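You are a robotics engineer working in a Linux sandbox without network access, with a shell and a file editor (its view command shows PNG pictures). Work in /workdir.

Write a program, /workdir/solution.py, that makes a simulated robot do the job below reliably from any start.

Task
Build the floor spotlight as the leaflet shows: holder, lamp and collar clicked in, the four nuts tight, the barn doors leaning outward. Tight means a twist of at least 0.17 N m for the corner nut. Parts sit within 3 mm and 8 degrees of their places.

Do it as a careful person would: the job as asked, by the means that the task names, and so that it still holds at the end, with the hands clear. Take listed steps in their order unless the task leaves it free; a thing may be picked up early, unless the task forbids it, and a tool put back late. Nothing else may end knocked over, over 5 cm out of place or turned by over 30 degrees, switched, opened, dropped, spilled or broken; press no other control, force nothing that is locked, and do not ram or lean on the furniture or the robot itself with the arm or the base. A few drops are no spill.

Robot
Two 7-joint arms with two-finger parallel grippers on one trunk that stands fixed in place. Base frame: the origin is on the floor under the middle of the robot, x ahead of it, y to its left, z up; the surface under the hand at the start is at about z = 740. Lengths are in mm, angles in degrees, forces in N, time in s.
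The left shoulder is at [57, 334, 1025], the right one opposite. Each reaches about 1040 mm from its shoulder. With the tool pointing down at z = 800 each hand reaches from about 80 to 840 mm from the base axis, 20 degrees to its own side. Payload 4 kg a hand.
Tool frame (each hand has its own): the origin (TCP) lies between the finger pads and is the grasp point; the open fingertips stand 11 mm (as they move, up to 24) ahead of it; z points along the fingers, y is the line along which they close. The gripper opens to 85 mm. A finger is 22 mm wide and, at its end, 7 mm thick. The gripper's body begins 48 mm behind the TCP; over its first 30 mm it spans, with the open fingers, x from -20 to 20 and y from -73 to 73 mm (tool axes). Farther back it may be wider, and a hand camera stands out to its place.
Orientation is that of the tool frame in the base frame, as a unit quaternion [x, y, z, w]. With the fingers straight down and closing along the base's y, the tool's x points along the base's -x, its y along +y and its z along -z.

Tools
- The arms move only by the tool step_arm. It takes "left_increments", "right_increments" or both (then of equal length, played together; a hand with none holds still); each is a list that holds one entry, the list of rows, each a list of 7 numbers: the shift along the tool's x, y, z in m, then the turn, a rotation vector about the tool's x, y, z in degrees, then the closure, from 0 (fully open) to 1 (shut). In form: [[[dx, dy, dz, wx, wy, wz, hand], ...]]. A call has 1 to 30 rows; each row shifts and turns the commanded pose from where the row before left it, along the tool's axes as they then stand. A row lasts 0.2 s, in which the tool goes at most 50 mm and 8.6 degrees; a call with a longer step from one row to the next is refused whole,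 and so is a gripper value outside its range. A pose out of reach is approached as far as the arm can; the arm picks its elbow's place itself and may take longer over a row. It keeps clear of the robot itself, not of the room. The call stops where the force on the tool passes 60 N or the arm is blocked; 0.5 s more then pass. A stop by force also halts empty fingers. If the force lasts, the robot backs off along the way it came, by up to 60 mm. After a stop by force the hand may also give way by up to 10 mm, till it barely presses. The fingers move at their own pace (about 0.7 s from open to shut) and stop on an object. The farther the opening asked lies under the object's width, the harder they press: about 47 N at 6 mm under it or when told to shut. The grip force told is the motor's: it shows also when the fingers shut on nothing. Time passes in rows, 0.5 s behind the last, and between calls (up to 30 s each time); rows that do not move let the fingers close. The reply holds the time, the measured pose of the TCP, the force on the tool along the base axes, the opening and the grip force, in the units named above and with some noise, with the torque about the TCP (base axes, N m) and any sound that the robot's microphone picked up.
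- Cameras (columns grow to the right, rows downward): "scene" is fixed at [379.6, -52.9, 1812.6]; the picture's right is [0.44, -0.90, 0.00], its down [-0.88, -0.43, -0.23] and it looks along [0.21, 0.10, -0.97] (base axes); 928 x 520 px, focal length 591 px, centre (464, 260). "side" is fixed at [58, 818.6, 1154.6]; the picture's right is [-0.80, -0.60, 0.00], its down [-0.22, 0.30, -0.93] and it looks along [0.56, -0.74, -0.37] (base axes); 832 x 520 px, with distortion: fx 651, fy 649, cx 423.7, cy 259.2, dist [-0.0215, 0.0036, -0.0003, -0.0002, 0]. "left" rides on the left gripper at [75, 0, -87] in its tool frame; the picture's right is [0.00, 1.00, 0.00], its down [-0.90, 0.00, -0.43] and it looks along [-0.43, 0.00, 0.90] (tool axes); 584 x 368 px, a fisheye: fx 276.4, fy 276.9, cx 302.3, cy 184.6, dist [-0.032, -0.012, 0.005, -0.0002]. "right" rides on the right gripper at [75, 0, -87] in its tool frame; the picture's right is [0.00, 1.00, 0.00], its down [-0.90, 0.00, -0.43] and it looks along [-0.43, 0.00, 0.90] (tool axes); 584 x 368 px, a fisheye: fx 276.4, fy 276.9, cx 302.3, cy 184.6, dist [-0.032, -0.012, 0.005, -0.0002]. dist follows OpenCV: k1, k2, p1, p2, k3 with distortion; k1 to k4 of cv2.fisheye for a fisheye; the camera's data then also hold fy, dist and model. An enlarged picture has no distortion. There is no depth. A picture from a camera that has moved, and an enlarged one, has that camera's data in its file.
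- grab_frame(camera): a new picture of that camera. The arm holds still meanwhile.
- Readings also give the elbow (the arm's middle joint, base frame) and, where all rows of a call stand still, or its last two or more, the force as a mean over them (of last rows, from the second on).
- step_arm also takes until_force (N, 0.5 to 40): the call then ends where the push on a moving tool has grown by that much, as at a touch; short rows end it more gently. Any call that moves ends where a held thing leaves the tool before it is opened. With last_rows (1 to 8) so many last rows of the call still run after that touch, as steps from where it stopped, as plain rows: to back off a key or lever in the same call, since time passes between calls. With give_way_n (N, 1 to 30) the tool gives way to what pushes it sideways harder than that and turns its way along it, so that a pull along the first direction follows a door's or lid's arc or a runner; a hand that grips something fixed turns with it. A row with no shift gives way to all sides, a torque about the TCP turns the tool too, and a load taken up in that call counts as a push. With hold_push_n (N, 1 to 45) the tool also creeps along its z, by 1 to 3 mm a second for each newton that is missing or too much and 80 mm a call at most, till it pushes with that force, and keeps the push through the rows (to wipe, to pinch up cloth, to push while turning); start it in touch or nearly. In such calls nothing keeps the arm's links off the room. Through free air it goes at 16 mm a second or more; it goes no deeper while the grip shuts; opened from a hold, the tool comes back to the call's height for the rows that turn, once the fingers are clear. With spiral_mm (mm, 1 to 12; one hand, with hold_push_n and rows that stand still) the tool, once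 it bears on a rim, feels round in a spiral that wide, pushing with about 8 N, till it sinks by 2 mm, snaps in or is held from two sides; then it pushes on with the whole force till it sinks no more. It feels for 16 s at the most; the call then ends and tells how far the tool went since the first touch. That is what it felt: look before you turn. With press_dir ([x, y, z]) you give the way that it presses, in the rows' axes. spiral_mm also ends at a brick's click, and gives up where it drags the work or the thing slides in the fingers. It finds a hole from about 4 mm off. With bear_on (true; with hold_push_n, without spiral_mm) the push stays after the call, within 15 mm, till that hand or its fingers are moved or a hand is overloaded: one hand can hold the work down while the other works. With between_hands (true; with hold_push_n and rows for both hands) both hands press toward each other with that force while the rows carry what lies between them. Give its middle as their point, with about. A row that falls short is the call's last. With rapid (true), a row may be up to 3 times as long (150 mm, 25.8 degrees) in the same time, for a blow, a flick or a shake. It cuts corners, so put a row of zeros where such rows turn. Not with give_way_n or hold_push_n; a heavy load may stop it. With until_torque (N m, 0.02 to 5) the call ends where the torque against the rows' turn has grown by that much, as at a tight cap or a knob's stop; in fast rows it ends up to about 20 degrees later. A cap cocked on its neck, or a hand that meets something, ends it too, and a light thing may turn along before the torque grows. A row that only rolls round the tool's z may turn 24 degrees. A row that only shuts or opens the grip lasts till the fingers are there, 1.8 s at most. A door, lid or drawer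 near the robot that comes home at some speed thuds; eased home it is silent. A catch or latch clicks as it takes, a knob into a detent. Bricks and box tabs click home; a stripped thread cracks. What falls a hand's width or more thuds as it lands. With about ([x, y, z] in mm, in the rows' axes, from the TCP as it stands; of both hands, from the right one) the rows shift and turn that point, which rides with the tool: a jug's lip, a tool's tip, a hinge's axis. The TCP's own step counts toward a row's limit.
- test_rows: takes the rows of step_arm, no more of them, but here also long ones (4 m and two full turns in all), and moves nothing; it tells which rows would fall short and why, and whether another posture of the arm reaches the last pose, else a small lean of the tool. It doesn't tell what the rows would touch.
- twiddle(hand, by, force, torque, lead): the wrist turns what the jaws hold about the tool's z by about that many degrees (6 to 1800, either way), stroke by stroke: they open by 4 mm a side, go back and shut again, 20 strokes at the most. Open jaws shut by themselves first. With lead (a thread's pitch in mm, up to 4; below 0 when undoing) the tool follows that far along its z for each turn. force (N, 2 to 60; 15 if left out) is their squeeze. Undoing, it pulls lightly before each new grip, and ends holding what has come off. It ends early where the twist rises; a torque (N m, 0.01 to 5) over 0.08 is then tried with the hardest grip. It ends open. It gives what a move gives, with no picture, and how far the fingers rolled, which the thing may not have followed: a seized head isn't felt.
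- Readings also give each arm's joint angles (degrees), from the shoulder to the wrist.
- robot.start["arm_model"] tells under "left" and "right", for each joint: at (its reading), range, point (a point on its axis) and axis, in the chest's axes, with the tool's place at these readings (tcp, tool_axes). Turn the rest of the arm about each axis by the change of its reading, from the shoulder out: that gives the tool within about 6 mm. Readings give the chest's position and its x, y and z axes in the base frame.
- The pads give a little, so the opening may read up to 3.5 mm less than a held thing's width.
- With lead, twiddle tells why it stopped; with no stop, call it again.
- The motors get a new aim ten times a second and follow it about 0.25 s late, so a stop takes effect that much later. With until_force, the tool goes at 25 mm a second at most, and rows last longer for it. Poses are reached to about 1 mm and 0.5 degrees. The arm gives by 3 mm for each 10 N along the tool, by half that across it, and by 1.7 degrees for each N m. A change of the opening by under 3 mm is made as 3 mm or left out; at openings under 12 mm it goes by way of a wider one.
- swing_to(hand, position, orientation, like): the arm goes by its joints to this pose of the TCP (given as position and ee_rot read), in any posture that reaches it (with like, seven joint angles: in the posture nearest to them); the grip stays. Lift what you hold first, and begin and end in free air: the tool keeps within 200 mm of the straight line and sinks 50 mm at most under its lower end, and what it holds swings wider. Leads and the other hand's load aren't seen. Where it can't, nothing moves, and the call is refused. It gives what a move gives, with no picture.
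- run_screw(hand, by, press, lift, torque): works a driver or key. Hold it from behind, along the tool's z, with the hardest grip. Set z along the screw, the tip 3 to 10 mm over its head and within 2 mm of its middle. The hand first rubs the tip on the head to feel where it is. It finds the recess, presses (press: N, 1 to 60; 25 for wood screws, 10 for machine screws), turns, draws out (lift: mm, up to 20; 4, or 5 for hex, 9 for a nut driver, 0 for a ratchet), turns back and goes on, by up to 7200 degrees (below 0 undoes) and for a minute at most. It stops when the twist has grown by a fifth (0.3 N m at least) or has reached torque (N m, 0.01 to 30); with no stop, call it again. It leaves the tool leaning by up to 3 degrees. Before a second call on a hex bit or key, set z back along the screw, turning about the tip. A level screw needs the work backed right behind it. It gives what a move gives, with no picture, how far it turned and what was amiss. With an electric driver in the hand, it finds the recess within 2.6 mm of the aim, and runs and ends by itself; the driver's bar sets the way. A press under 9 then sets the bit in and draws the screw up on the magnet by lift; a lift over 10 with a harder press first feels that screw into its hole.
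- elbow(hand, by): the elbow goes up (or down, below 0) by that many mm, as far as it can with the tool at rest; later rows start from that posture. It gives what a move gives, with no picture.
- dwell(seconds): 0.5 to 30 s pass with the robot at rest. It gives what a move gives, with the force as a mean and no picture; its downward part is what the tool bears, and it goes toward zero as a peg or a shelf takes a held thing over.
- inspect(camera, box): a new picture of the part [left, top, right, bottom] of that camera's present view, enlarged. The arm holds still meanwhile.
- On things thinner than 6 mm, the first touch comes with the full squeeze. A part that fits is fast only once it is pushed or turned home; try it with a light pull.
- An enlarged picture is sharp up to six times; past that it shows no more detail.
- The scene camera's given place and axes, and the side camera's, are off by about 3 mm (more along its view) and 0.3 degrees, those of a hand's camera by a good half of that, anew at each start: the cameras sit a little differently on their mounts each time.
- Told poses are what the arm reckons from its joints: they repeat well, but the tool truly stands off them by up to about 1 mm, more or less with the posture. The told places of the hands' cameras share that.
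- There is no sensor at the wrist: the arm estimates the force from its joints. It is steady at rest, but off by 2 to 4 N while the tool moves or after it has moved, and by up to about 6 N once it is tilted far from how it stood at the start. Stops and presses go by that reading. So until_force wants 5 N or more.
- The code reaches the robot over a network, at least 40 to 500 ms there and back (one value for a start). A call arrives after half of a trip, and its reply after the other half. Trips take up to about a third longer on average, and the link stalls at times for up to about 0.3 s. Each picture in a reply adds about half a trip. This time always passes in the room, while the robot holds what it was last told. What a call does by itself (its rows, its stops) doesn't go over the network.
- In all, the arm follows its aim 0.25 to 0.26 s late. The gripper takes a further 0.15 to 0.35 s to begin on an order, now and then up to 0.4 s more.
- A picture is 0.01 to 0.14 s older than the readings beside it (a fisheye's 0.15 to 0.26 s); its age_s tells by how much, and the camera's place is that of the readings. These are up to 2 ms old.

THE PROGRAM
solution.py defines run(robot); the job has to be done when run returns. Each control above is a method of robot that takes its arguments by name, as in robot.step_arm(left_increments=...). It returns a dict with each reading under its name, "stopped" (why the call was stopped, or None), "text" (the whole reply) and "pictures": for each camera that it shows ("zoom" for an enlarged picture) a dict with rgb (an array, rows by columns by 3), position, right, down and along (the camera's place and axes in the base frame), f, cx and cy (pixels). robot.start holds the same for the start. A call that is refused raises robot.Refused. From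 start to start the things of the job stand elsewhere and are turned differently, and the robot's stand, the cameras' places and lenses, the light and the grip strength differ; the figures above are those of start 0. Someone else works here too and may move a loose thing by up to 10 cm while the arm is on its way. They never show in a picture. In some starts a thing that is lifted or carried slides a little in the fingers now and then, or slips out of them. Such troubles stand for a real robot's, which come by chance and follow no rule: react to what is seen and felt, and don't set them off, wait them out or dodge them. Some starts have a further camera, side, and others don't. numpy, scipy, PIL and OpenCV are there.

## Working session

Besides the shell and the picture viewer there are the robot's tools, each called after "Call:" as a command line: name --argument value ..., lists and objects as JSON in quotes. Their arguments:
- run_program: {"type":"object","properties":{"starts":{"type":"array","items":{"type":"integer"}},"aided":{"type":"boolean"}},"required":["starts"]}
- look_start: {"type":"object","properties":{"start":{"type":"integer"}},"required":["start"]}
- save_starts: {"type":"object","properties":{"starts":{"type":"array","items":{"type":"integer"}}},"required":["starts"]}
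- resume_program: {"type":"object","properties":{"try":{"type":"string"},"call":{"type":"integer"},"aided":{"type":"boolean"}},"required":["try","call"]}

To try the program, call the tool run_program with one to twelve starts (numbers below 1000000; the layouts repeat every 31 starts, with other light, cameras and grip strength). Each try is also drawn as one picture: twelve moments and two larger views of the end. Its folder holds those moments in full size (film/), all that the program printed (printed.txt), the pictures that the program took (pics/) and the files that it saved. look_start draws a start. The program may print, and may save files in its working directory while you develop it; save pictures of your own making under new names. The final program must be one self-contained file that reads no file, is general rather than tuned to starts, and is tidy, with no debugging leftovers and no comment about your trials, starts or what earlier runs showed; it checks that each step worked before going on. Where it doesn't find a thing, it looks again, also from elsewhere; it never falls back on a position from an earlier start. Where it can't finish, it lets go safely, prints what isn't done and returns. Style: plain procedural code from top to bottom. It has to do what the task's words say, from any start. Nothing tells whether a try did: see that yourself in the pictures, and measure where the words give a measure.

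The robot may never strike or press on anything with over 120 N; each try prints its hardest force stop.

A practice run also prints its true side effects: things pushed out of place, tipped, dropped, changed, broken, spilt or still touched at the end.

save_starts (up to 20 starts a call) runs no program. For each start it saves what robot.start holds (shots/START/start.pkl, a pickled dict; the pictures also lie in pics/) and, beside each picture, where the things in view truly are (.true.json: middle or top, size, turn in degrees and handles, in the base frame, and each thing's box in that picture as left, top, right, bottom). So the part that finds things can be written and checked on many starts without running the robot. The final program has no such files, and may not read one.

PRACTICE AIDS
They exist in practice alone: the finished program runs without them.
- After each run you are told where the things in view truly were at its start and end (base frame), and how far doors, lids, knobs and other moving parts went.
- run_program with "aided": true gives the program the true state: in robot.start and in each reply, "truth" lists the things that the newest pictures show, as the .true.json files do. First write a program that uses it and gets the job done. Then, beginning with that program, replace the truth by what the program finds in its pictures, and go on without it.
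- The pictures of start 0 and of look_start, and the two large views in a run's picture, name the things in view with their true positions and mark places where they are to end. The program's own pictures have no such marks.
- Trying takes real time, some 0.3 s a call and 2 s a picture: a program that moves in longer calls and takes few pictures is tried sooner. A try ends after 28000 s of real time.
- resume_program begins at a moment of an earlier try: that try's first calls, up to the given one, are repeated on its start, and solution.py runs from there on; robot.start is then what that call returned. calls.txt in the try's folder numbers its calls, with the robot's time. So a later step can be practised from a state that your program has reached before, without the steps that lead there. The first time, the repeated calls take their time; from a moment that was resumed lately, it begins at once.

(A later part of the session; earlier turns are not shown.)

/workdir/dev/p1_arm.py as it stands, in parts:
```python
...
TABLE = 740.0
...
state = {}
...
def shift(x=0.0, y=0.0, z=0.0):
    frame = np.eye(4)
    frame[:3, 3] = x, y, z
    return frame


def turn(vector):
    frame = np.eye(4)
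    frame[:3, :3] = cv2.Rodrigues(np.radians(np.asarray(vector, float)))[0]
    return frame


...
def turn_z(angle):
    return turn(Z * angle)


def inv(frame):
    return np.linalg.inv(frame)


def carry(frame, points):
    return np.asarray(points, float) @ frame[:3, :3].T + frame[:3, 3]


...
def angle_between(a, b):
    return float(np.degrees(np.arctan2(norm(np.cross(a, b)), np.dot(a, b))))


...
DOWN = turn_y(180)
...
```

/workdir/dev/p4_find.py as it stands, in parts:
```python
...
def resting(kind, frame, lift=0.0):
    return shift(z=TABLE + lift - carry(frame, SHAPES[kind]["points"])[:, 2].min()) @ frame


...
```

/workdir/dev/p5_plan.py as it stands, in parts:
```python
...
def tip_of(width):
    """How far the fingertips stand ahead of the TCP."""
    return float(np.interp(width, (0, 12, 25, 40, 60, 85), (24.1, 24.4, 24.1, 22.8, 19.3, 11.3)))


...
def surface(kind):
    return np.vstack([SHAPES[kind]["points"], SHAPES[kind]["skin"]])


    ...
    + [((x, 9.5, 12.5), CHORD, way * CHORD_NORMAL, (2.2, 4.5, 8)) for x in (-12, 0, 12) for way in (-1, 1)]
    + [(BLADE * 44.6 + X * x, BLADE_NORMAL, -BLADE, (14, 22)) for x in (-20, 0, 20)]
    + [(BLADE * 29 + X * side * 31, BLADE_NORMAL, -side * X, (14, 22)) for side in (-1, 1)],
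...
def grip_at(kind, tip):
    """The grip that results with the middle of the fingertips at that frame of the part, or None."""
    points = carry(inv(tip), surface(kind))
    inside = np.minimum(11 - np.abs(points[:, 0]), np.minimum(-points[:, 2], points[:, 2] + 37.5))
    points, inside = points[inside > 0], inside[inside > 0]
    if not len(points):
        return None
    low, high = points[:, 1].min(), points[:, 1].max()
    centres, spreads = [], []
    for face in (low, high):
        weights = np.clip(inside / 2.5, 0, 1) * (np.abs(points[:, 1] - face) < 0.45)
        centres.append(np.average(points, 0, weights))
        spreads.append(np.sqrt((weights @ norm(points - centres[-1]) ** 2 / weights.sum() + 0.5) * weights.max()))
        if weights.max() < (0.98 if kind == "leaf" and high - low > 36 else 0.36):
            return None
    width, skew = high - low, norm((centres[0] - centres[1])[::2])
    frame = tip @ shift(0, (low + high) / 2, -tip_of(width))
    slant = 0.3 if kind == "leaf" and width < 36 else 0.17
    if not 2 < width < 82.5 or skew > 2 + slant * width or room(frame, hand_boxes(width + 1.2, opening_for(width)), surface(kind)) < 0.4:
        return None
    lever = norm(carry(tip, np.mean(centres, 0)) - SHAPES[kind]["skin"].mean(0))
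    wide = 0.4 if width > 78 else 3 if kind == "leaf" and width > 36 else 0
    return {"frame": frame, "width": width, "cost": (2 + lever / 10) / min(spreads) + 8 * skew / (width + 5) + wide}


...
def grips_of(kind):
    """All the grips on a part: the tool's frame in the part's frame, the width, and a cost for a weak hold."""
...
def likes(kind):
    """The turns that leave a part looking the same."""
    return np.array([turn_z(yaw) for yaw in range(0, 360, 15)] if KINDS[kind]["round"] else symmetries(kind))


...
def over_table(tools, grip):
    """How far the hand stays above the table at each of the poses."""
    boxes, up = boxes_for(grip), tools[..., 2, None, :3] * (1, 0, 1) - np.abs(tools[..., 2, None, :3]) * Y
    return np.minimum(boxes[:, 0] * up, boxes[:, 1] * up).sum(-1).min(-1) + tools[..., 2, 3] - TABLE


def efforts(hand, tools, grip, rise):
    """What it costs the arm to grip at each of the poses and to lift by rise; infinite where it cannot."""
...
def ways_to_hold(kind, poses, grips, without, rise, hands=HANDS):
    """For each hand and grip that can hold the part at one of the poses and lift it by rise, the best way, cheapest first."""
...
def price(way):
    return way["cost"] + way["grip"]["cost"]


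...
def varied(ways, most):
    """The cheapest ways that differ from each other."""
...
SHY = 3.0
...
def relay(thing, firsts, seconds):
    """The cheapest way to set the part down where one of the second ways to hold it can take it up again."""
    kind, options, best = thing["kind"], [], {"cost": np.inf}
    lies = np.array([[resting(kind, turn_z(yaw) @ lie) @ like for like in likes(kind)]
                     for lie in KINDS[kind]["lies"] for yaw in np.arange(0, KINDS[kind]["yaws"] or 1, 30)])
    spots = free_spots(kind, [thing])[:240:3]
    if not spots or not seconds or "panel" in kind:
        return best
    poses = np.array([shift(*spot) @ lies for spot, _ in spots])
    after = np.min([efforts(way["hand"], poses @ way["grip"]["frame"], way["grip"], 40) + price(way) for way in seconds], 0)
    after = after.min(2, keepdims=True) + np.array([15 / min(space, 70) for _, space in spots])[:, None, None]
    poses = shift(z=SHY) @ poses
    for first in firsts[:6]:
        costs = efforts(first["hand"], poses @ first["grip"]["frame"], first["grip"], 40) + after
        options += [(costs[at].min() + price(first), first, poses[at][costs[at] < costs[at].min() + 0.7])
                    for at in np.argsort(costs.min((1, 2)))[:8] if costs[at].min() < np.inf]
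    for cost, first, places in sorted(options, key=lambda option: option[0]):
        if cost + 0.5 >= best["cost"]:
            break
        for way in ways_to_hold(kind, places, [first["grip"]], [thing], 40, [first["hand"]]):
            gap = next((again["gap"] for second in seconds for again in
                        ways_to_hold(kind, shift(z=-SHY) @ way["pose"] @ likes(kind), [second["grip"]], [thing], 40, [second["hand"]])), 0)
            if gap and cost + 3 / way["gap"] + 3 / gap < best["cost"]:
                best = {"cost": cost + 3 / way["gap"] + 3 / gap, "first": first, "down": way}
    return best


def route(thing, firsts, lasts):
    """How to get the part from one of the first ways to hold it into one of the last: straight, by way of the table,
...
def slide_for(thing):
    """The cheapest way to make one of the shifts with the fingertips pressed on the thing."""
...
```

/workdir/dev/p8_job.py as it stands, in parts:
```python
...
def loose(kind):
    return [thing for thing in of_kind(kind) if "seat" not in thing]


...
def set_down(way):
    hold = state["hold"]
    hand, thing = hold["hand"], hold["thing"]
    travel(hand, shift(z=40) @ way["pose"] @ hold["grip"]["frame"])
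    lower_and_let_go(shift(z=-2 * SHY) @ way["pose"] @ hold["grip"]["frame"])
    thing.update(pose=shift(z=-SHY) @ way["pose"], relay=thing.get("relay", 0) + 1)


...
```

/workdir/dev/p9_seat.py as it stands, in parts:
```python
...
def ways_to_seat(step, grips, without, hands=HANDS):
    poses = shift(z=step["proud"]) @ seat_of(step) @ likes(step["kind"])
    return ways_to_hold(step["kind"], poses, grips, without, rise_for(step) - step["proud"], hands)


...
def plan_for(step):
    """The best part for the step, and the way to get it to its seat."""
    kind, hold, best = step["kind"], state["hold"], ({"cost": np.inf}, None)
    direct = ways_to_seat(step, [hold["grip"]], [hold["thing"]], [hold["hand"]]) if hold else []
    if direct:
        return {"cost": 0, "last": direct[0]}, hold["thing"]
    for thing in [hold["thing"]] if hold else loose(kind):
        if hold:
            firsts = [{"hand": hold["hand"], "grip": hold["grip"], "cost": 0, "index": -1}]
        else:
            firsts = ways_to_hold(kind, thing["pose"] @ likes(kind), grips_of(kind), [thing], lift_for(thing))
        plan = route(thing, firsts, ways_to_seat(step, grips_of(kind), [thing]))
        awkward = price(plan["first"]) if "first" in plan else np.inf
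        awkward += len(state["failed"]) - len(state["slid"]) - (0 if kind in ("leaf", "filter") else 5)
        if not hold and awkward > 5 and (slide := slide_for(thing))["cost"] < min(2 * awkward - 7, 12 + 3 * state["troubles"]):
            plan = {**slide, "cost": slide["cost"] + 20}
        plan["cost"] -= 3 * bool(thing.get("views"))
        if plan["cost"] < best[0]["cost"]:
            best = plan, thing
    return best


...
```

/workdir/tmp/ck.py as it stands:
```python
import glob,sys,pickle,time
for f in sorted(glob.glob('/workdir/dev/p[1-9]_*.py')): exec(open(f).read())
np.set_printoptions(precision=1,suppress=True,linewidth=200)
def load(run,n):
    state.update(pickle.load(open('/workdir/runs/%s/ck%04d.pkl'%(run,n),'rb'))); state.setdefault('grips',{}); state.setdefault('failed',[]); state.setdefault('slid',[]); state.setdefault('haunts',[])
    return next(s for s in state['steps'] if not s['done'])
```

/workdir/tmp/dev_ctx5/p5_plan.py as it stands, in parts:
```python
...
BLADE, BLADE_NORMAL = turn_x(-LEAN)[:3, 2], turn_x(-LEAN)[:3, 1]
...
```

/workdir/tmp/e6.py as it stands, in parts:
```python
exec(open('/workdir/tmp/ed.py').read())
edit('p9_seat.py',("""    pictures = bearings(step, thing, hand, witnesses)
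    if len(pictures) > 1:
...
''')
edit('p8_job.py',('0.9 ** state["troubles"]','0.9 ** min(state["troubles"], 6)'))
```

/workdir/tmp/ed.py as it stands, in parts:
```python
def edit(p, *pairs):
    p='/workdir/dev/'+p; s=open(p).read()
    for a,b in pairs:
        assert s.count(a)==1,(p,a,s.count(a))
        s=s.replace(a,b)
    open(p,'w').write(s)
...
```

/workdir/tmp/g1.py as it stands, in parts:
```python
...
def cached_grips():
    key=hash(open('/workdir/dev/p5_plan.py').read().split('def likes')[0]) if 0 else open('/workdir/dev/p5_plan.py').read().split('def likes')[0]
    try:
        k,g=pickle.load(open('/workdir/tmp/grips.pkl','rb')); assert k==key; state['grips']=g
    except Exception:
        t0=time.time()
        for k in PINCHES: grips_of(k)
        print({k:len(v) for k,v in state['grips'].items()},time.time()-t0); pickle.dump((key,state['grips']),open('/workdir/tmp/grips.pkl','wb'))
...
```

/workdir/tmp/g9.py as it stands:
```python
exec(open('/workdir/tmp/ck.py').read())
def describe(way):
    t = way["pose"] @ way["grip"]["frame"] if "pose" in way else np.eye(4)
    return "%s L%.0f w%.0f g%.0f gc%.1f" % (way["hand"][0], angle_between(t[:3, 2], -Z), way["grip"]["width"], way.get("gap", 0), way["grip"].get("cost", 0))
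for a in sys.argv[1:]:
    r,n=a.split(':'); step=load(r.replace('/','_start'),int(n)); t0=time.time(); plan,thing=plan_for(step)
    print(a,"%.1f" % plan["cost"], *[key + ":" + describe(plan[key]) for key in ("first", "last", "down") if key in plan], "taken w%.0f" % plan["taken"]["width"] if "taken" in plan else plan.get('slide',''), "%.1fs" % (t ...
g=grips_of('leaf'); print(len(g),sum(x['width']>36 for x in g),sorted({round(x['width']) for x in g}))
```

View /workdir/tmp/m.png

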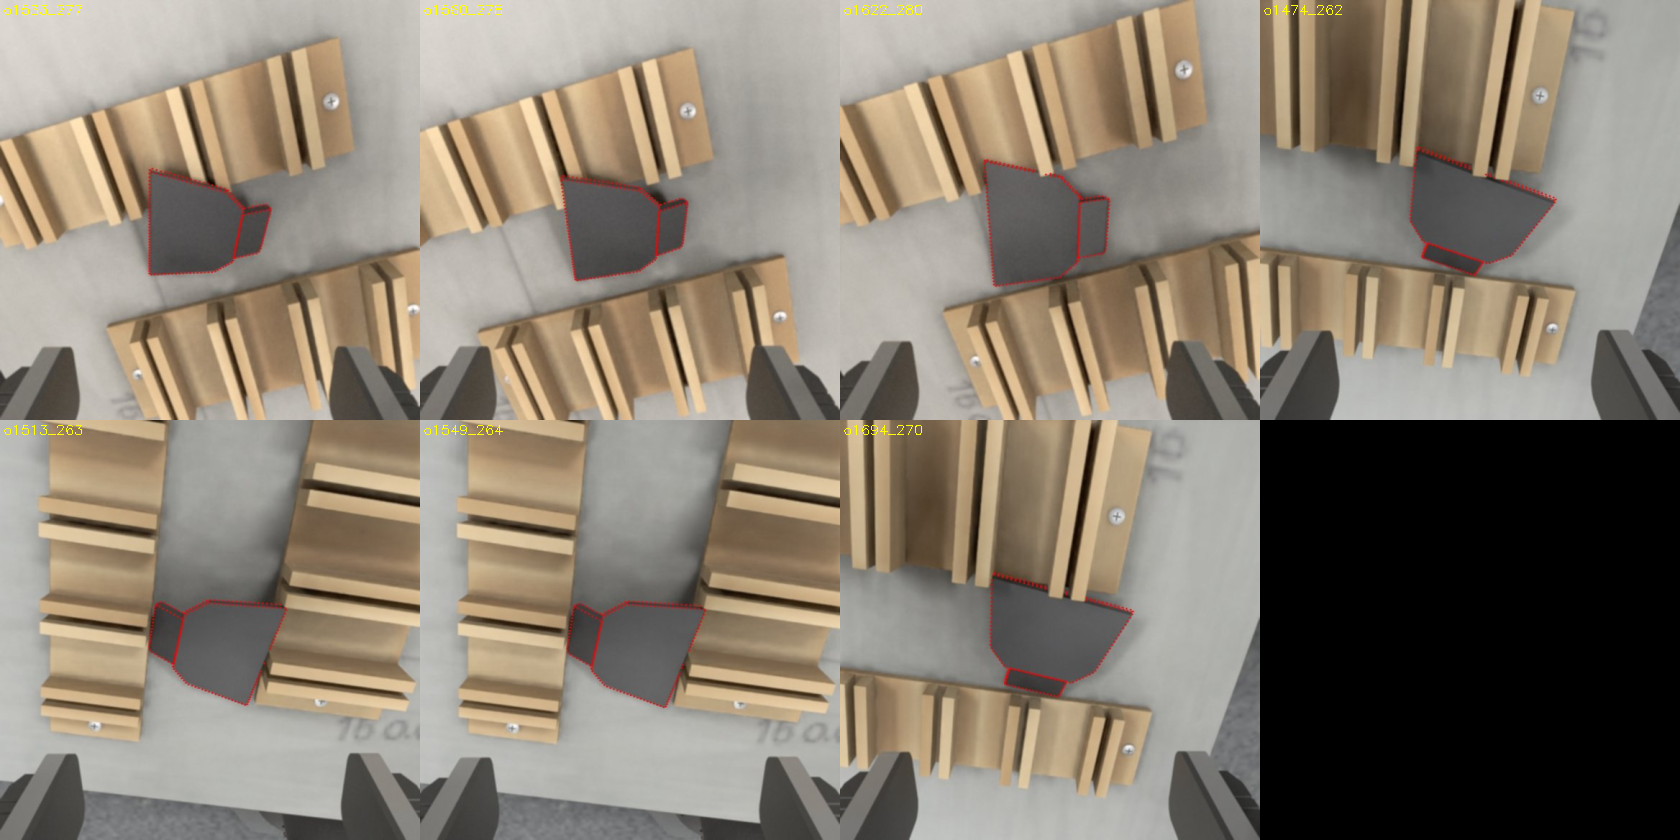

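```bash
cd /workdir && export OMP_NUM_THREADS=1 OPENBLAS_NUM_THREADS=1; python3 - <<'E'
exec(open('/workdir/tmp/ed.py').read())
edit('p5_plan.py',('''    + [(BLADE * 44.6 + X * x,''','''    + [(BLADE * along, X, way * BLADE_NORMAL, (2.5, 5, 9)) for along in (8, 15, 22, 29, 40) for way in (-1, 1)]
    + [(BLADE * 44.6 + X * x,'''),
('''    centres, spreads = [], []
''','''    centres, spreads, edgewise = [], [], kind == "leaf" and high - low > 36
'''),
('''        if weights.max() < (0.98 if kind == "leaf" and high - low > 36 else 0.36):
''','''        if weights.max() < 0.36 or edgewise and centres[-1][2] > -2.2:
'''),
('''    slant = 0.3 if kind == "leaf" and width < 36 else 0.17
''','''    slant = 0.3 if kind == "leaf" and not edgewise else 0.17
'''),
('''    wide = 0.4 if width > 78 else 3 if kind == "leaf" and width > 36 else 0
    return {"frame": frame, "width": width, "cost": (2 + lever / 10) / min(spreads) + 8 * skew / (width + 5) + wide}''',
'''    return {"frame": frame, "width": width, "cost": (2 + lever / 10) / min(spreads) + 8 * skew / (width + 5) + 0.4 * (width > 78) + 3 * edgewise}'''))
edit('p9_seat.py',('''        if not hold and awkward > 5 and (slide := slide_for(thing))["cost"] < min(2 * awkward - 7, 12 + 3 * state["troubles"]):
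''','''        worth = min(2 * awkward - 7, (6 if "first" in plan else 12) + 3 * state["troubles"])
        if not hold and awkward > 5 and (slide := slide_for(thing))["cost"] < worth:
'''))
E
python3 tmp/g9.py 037/209:1474 037/209:1513 037/209:1694 037/208:1533 037/208:1560 037/208:1622; sed 's/^for a in sys.argv/state["grips"]={}; vary_grips("leaf")\nfor a in sys.argv/' tmp/g9.py > tmp/g10.py; python3 tmp/g10.py 037/209:1474 037/208:1533 037/208:1560 037/208:1622; cat tmp/g1.py
```

```text
037/209:1474 11.5 first:l L27 w61 g5 gc5.2 taken w3 4.5s
037/209:1513 27.5 first:l L0 w12 g0 gc0.0 [-26.3   9.6   0. ] 1.0s
037/209:1694 11.0 first:l L24 w58 g3 gc4.5 taken w3 2.2s
037/208:1533 24.4 first:l L0 w12 g0 gc0.0 [26.3 -9.6  0. ] 3.7s
037/208:1560 24.5 first:l L0 w12 g0 gc0.0 [-26.3   9.6   0. ] 3.7s
037/208:1622 28.8 first:l L0 w12 g0 gc0.0 [26.3  9.6  0. ] 0.9s
1356 780 [3, 4, 9, 11, 30, 31, 32, 51, 55, 56, 57, 58, 59, 60, 61, 62, 63, 64, 65, 66, 67, 68]
037/209:1474 11.5 first:l L27 w61 g5 gc5.2 taken w3 3.2s
037/208:1533 24.4 first:l L0 w12 g0 gc0.0 [26.3 -9.6  0. ] 4.3s
037/208:1560 24.5 first:l L0 w12 g0 gc0.0 [-26.3   9.6   0. ] 4.4s
037/208:1622 28.8 first:l L0 w12 g0 gc0.0 [26.3  9.6  0. ] 1.2s
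1787 1033 [3, 4, 5, 9, 11, 14, 24, 29, 30, 31, 32, 47, 51, 54, 55, 56, 57, 58, 59, 60, 61, 62, 63, 64, 65, 66, 67, 68]
import glob,sys
for f in sorted(glob.glob('/workdir/dev/p[1-9]_*.py'))+['/workdir/dev/dbg.py']: exec(open(f).read())
state['grips']={}; state['shoulder']={h:np.array([60,330*SIDE[h],1024.8]) for h in HANDS}; state['hold']=None
def setup(i):
    _,state['things'],_,state['table']=pickle.load(open(f'/workdir/tmp/s{i}.pkl','rb'))
    state['failed']=[]; state['slid']=[]; state['troubles']=0; state['haunts']=[]
    for t in state['things']: t['pose']=laid_flat(t['kind'],t['pose']) if t['kind'] in KINDS else t['pose']
    state['chassis']=of_kind('chassis')[0]; state['chassis']['seat']=np.eye(4); state['things'].append({'kind':'studs','pose':state['chassis']['pose'],'seat':np.eye(4)})
def desc(r):
    if 'slide' in r: return 'SLIDE%.0f/c%.0f'%(norm(r['slide']),r['cost']-20)
    f=r['first']; t=angle_between((f['pose']@f['grip']['frame'])[:3,2],-Z)
    return '%s%s%.0f/w%.0f/g%.0f/c%.0f'%(f['hand'][0],'D' if 'last' in r else 'R' if 'down' in r else 'H',t,f['grip']['width'],f['gap'],r['cost'])
def why(step,t):
    k=step['kind']
    if not ways_to_seat(step,grips_of(k),[t]): return 'NOSEAT'
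    return 'NONE' if ways_to_hold(k,[t['pose']@l for l in likes(k)],grips_of(k),[t],40) else 'NOPICK'
def seat(step,t): t.update(pose=seat_of(step),seat=step['seat'])
def upto(i,n):
    setup(i)
    for step in STEPS[:n]:
        if loose(step['kind']): seat(step,loose(step['kind'])[0])
def cached_grips():
    key=hash(open('/workdir/dev/p5_plan.py').read().split('def likes')[0]) if 0 else open('/workdir/dev/p5_plan.py').read().split('def likes')[0]
    try:
        k,g=pickle.load(open('/workdir/tmp/grips.pkl','rb')); assert k==key; state['grips']=g
    except Exception:
        t0=time.time()
        for k in PINCHES: grips_of(k)
        print({k:len(v) for k,v in state['grips'].items()},time.time()-t0); pickle.dump((key,state['grips']),open('/workdir/tmp/grips.pkl','wb'))
cached_grips()
if __name__=='__main__':
  for i in map(int,sys.argv[1:]):
    setup(i); out=[]; t0=time.time()
    for step in STEPS:
        k=step['kind']
        if not loose(k): continue
        r,t=plan_for(step)
        if t is None:
            t=loose(k)[0]; out.append(k[:4]+':'+why(step,t)+str(centre_of(t).round().astype(int))+'t%.0f'%angle_between(t['pose'][:3,2],Z))
        elif 'last' not in r or r['cost']>4.5: out.append(k[:4]+':'+desc(r))
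        seat(step,t)
    print(i,' '.join(out),int(time.time()-t0),flush=True)
```

```bash
cd /workdir && export OMP_NUM_THREADS=1 OPENBLAS_NUM_THREADS=1; cat > tmp/g11.py <<'E'
exec(open('/workdir/tmp/ck.py').read())
def describe(way):
    t = way["pose"] @ way["grip"]["frame"]; tip=way['grip']['frame']@shift(z=tip_of(way['grip']['width']))
    return "%s L%.0f w%.0f g%.1f gc%.1f tip %s y %s z %s tipz %.0f" % (way["hand"][0], angle_between(t[:3, 2], -Z), way["grip"]["width"], way.get("gap", 0), way["grip"].get("cost", 0),tip[:3,3].round(),tip[:3,1],tip[:3,2],over_table(t,way['grip']))
rng=np.random.default_rng(0)
for a in sys.argv[1:]:
    r,n=a.split(':'); step=load(r.replace('/','_start'),int(n)); t=loose('leaf')[0]
    print(a,'corner heights',carry(t['pose'],[(-14,.8,-15.7),(14,.8,-15.7),(-17,0,0),(17,0,0),BLADE*44.6-34*X,BLADE*44.6+34*X])[:,2]-TABLE)
    print(' known',len(ways_to_hold('leaf',[t['pose']],grips_of('leaf'),[t],40)))
    gs=[]; t0=time.time(); pts=carry(t['pose'],surface('leaf'))
    for i in range(40000):
        p=pts[rng.integers(len(pts))]; tip=shift(*p[:2],TABLE+rng.uniform(0.5,12))@turn(rng.normal(0,(18,18,0)))@turn_z(rng.uniform(0,360))@DOWN
        g=grip_at('leaf',inv(t['pose'])@tip)
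        if g: gs.append(g)
    ws=ways_to_hold('leaf',[t['pose']],gs,[t],40); print(' ',len(gs),len(ws),time.time()-t0)
    for w in sorted(ws,key=lambda w:-w['gap'])[:10:2]: print('  ',describe(w))
E
python3 tmp/g11.py 037/208:1533 037/208:1622 037/209:1513
```

```text
037/208:1533 corner heights [ 0.1 11.2  5.5 19.  -1.1 25.8]
 known 8
  1836 29 5.097473382949829
   l L14 w23 g9.1 gc6.8 tip [ 1. -0. -9.] y [ 0.4  0.  -0.9] z [-0.4  0.9 -0.2] tipz 3
   l L10 w23 g6.9 gc7.3 tip [ 3. -0. -9.] y [-0.5 -0.   0.9] z [-0.4  0.9 -0.2] tipz 6
   l L17 w23 g6.0 gc8.9 tip [ 3. -0. -8.] y [ 0.4  0.1 -0.9] z [-0.6  0.8 -0.1] tipz 3
   l L11 w23 g5.4 gc5.6 tip [ 5.  1. -7.] y [-0.4  0.   0.9] z [-0.4  0.9 -0.2] tipz 6
   l L9 w23 g4.3 gc10.1 tip [ 3. -2. -9.] y [-0.6 -0.1  0.8] z [-0.5  0.8 -0.3] tipz 8
037/208:1622 corner heights [0.4 3.1 6.  9.4 0.6 7.3]
 known 0
  840 3 4.255077838897705
   l L17 w20 g6.6 gc9.2 tip [-6. 12. 33.] y [ 0.1 -0.5 -0.9] z [-0.3  0.8 -0.5] tipz 1
   l L4 w61 g2.3 gc5.3 tip [ 9. 12. 12.] y [ 0.1 -0.3 -0.9] z [-0.   0.9 -0.3] tipz 1
037/209:1513 corner heights [ 9.2 -1.1 16.9  4.4 22.9 -2. ]
 known 0
  1797 26 4.932324647903442
   l L2 w27 g11.5 gc8.3 tip [-12.   8.   9.] y [-0.9  0.2 -0.4] z [ 0.3  0.9 -0.4] tipz 11
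   r L12 w28 g11.4 gc8.5 tip [-13.   5.   9.] y [ 1.  -0.1  0.3] z [ 0.2  0.8 -0.5] tipz 9
   l L24 w25 g9.2 gc5.8 tip [-15.   6.  12.] y [-0.9  0.  -0.4] z [ 0.1  1.  -0.1] tipz 8
   l L13 w35 g9.0 gc7.4 tip [-9.  7. 10.] y [-0.9  0.1 -0.3] z [ 0.3  0.8 -0.6] tipz 6
   r L10 w33 g8.9 gc6.0 tip [-11.  12.  15.] y [ 0.9 -0.3  0.2] z [ 0.4  0.8 -0.5] tipz 8
```

```bash
cd /workdir && export OMP_NUM_THREADS=1 OPENBLAS_NUM_THREADS=1; cat > tmp/g12.py <<'E'
exec(open('/workdir/tmp/g11.py').read().split('rng=')[0])
for a in sys.argv[1:]:
    r,n=a.split(':'); step=load(r.replace('/','_start'),int(n)); t=loose('leaf')[0]
    ws=ways_to_hold('leaf',[t['pose']],grips_of('leaf'),[t],40)
    for w in ws[:8]: print('  ',describe(w),'%.1f'%price(w))
    lasts=ways_to_seat(step,grips_of('leaf'),[t]); print(len(lasts),[(w['hand'][0],round(price(w),1)) for w in varied(lasts,24)])
    r=route(t,ws,lasts); print(r['cost'],r.keys(),slide_for(t)['cost'])
E
python3 tmp/g12.py 037/208:1533 037/208:1560
```

```text
   l L9 w59 g2.0 gc3.8 tip [-9.  9. 13.] y [ 0.  -0.3 -1. ] z [-0.5  0.8 -0.3] tipz 0 5.4
   l L9 w59 g2.0 gc3.8 tip [-9.  9. 13.] y [0.  0.3 1. ] z [-0.5  0.8 -0.3] tipz 0 5.5
   l L22 w59 g2.1 gc4.6 tip [-9.  4. 14.] y [ 0.  -0.3 -1. ] z [-0.7  0.7 -0.2] tipz 2 6.3
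   l L22 w59 g2.1 gc4.6 tip [-9.  4. 14.] y [0.  0.3 1. ] z [-0.7  0.7 -0.2] tipz 2 6.4
   l L37 w59 g1.1 gc4.4 tip [-9.  2. 15.] y [ 0.  -0.3 -1. ] z [-0.9  0.5 -0.1] tipz 1 8.1
   l L37 w59 g1.1 gc4.4 tip [-9.  2. 15.] y [0.  0.3 1. ] z [-0.9  0.5 -0.1] tipz 1 8.3
   l L22 w59 g0.9 gc5.1 tip [-6.  4. 14.] y [ 0.  -0.3 -1. ] z [-0.7  0.7 -0.2] tipz 3 8.6
   l L22 w59 g0.9 gc5.1 tip [-6.  4. 14.] y [0.  0.3 1. ] z [-0.7  0.7 -0.2] tipz 3 8.7
211 [('r', np.float64(1.3)), ('r', np.float64(1.4)), ('r', np.float64(1.5)), ('r', np.float64(1.5)), ('r', np.float64(1.6)), ('r', np.float64(1.7)), ('r', np.float64(1.7)), ('r', np.float64(1.8)), ('l', np.float64(1.9)), ('l', np.float64(2.0)), ('l', np.float64(2.1)), ('l', np.float64(2.2)), ('l', np.float64(2.3)), ('l', np.float64(2.4)), ('r', np.float64(2.4)), ('l', np.float64(2.4)), ('r', np.float64(2.4)), ('l', np.float64(2.5)), ('l', np.float64(2.5)), ('r', np.float64(2.6)), ('l', np.float64(2.6)), ('l', np.float64(2.7)), ('r', np.float64(2.8)), ('l', np.float64(3.2))]
inf dict_keys(['cost']) 7.423362501318294
   l L9 w59 g6.8 gc3.8 tip [-9.  9. 13.] y [ 0.  -0.3 -1. ] z [-0.5  0.8 -0.3] tipz 0 4.3
   l L9 w59 g6.8 gc3.8 tip [-9.  9. 13.] y [0.  0.3 1. ] z [-0.5  0.8 -0.3] tipz 0 4.4
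   l L9 w59 g4.1 gc4.0 tip [ 0.  9. 13.] y [ 0.  -0.3 -1. ] z [-0.5  0.8 -0.3] tipz 4 4.8
   l L9 w59 g4.1 gc4.0 tip [ 0.  9. 13.] y [0.  0.3 1. ] z [-0.5  0.8 -0.3] tipz 4 4.9
   l L23 w59 g7.0 gc4.6 tip [-9.  4. 14.] y [ 0.  -0.3 -1. ] z [-0.7  0.7 -0.2] tipz 1 5.2
   l L23 w59 g7.0 gc4.6 tip [-9.  4. 14.] y [0.  0.3 1. ] z [-0.7  0.7 -0.2] tipz 1 5.3
   l L23 w59 g2.9 gc4.2 tip [ 0.  6. 13.] y [ 0.  -0.3 -1. ] z [-0.7  0.7 -0.2] tipz 3 5.5
   l L23 w59 g8.7 gc5.1 tip [-6.  4. 14.] y [ 0.  -0.3 -1. ] z [-0.7  0.7 -0.2] tipz 3 5.6
211 [('r', np.float64(1.3)), ('r', np.float64(1.4)), ('r', np.float64(1.5)), ('r', np.float64(1.5)), ('r', np.float64(1.6)), ('r', np.float64(1.7)), ('r', np.float64(1.7)), ('r', np.float64(1.8)), ('l', np.float64(1.9)), ('l', np.float64(2.0)), ('l', np.float64(2.1)), ('l', np.float64(2.2)), ('l', np.float64(2.3)), ('l', np.float64(2.4)), ('r', np.float64(2.4)), ('l', np.float64(2.4)), ('r', np.float64(2.4)), ('l', np.float64(2.5)), ('l', np.float64(2.5)), ('r', np.float64(2.6)), ('l', np.float64(2.6)), ('l', np.float64(2.7)), ('r', np.float64(2.8)), ('l', np.float64(3.2))]
inf dict_keys(['cost']) 7.541861254840799
```

```bash
cd /workdir && export OMP_NUM_THREADS=1 OPENBLAS_NUM_THREADS=1; python3 - <<'E'
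exec(open('/workdir/tmp/ed.py').read())
edit('p5_plan.py',('''    poses = shift(z=SHY) @ poses
    for first in firsts[:6]:
        costs = efforts(first["hand"], poses @ first["grip"]["frame"], first["grip"], 40) + after
        options += [(costs[at].min() + price(first), first, poses[at][costs[at] < costs[at].min() + 0.7])
''','''    for first in firsts[:6]:
        drops, held = np.clip(-over_table(poses @ first["grip"]["frame"], first["grip"]), SHY, 16), poses.copy()
        held[..., 2, 3] += drops
        costs = efforts(first["hand"], held @ first["grip"]["frame"], first["grip"], 40) + after + (drops > SHY + 0.3) * (3 + drops / 5)
        options += [(costs[at].min() + price(first), first, held[at][costs[at] < costs[at].min() + 0.7])
'''),
('ways_to_hold(kind, shift(z=-SHY) @ way["pose"] @ likes(kind),','ways_to_hold(kind, resting(kind, way["pose"]) @ likes(kind),'),
('''can take it up again."""''','''can take it up again.
    If need be, it is let go a little above the table, the fingertips being on that."""'''))
edit('p8_job.py',('pose=shift(z=-SHY) @ way["pose"]','pose=resting(thing["kind"], way["pose"])'))
E
python3 tmp/g9.py 037/209:1474 037/209:1513 037/208:1533 037/208:1560 037/208:1622; (python3 tmp/g1.py $(seq 0 15) > tmp/g1a.txt & sleep 25; python3 tmp/g1.py $(seq 16 30) > tmp/g1b.txt; wait); cat tmp/g1a.txt tmp/g1b.txt | sed -E 's/ (lamp|ring|refl|hold|filt|lens|coll|moun|louv|plai|nut):[lr][RH][0-9]+\/w[0-9]+\/g[0-9]+\/c[0-9]( |$)/ \2/g; s/ (lamp|ring|refl|hold|filt|lens|coll|moun|louv|plai|nut):[lr][RH][0-9]+\/w[0-9]+\/g[0-9]+\/c[0-9]( |$)/ \2/g; s/leaf:[lr][RH][0-9]+\/w3[01]\/g[0-9]+\/c[0-9]+/./g; s/  +/ /g'
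```

```text
037/209:1474 11.5 first:l L27 w61 g5 gc5.2 taken w3 5.2s
037/209:1513 27.5 first:l L0 w12 g0 gc0.0 [-26.3   9.6   0. ] 1.1s
037/208:1533 24.4 first:l L0 w12 g0 gc0.0 [26.3 -9.6  0. ] 4.4s
037/208:1560 24.5 first:l L0 w12 g0 gc0.0 [-26.3   9.6   0. ] 4.6s
037/208:1622 28.8 first:l L0 w12 g0 gc0.0 [26.3  9.6  0. ] 1.0s
1356 780 [3, 4, 9, 11, 30, 31, 32, 51, 55, 56, 57, 58, 59, 60, 61, 62, 63, 64, 65, 66, 67, 68]
{'holder': 176, 'reflector': 154, 'ring': 154, 'lens': 154, 'nut': 176, 'lamp': 472, 'louvred panel': 186, 'plain panel': 186, 'mount': 22, 'collar': 148, 'filter': 176, 'leaf': 1356} 4.086246728897095
0 . . . . 22
1 lamp:lR11/w44/g7/c10 . . . leaf:SLIDE148/c2 32
2 . . . . 24
3 lamp:lR4/w19/g3/c15 . . . . 29
4 . . . . 26
5 louv:lD30/w3/g8/c5 . . leaf:SLIDE40/c1 leaf:SLIDE56/c1 33
6 . . . . 23
7 lamp:lD58/w16/g10/c8 . . . . 25
8 lamp:lR2/w43/g1/c11 . . . . 26
9 . . . leaf:SLIDE80/c1 34
10 lamp:lR15/w43/g21/c10 . . . leaf:SLIDE68/c1 28
11 . . . . 26
12 . . . . 25
13 . . . . 25
14 lamp:lR10/w43/g6/c10 . . . . 27
15 lamp:lR20/w40/g4/c12 . . . . 27
16 . . . leaf:SLIDE232/c4 27
17 . . . 25
18 . . . . 28
19 lamp:lR43/w43/g19/c10 . . . . 26
20 lamp:rD58/w16/g12/c8 . . . leaf:SLIDE96/c1 30
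21 . . . leaf:SLIDE184/c3 27
22 filt:SLIDE164/c3 . . leaf:lH25/w59/g1/c15 leaf:SLIDE28/c5 46
23 lamp:lR3/w43/g7/c10 . . . leaf:lH22/w58/g8/c14 34
24 . . leaf:SLIDE32/c0 leaf:SLIDE256/c5 38
25 lamp:lR35/w15/g8/c10 . . . . 27
26 . . . . 23
27 . . . . 29
28 lamp:lR10/w43/g15/c10 . . . . 25
29 lamp:rD60/w15/g6/c7 . . . . 22
30 filt:rD30/w4/g25/c5 . . . . 25
```

```bash
cd /workdir && ls dev tmp | head -150 && wc -l dev/*.py
```

```text
dev:
build.sh
dbg.py
e1.py
e2.py
e3.py
e4.py
e5.py
e6.py
harness.py
kin_test.py
lg.sh
lib0.py
meas.py
mont.py
old_p1_arm.py
ov.sh
p1_arm.py
p2_mesh.py
p3_parts.py
p4_find.py
p5_plan.py
p6_see.py
p7_move.py
p8_job.py
p9_seat.py
sq.sh

tmp:
a.txt
a1.py
a2.py
a3.py
a4.py
a5.py
a6.py
a7.py
b.txt
c0left.pkl
c1.py
cases.txt
ck.py
cs.py
d1.py
dev_ctx10
dev_ctx5
dev_ctx6
dev_ctx7
dev_ctx8
dev_ctx9
e1.py
e2.py
e3.py
e4.py
e5.py
e6.py
e7.py
ed.py
ej.py
f1.py
f2.py
f3.py
f4.py
f5.py
fl.py
fl2.py
g1.out
g1.py
g10.py
g11.py
g12.py
g1a.out
g1a.txt
g1b.out
g1b.txt
g2.py
g3.py
g4.py
g5.py
g6.py
g7.py
g8.py
g9.py
grips.pkl
h1.py
h2.py
h3.py
h4.py
h5.py
k1.py
l1.py
le.py
lp.py
m.png
m1.png
m1.py
m2.py
m3.py
m4.py
m5.py
m6.py
nutlog.py
o4.png
old_s
r1.py
r2.py
r3.py
r3a.txt
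r3b.txt
r4.py
r5.py
runs.txt
s0.pkl
s0.png
s1.pkl
s1.png
s10.pkl
s10.png
s11.pkl
s11.png
s12.pkl
s12.png
s13.pkl
s13.png
s14.pkl
s14.png
s15.pkl
s15.png
s16.pkl
s16.png
s17.pkl
s17.png
s18.pkl
s18.png
s19.pkl
s19.png
s2.pkl
s2.png
s20.pkl
s20.png
s21.pkl
s21.png
s22.pkl
s22.png
s23.pkl
s23.png
s24.pkl
s24.png
s25.pkl
s25.png
     9 dev/dbg.py
    25 dev/e1.py
    46 dev/e2.py
    66 dev/e3.py
    34 dev/e4.py
    16 dev/e5.py
    23 dev/e6.py
   109 dev/harness.py
    24 dev/kin_test.py
    80 dev/lib0.py
    47 dev/meas.py
    12 dev/mont.py
   198 dev/old_p1_arm.py
   226 dev/p1_arm.py
   188 dev/p2_mesh.py
   158 dev/p3_parts.py
   320 dev/p4_find.py
   413 dev/p5_plan.py
   126 dev/p6_see.py
   196 dev/p7_move.py
   298 dev/p8_job.py
   423 dev/p9_seat.py
  3037 total
```

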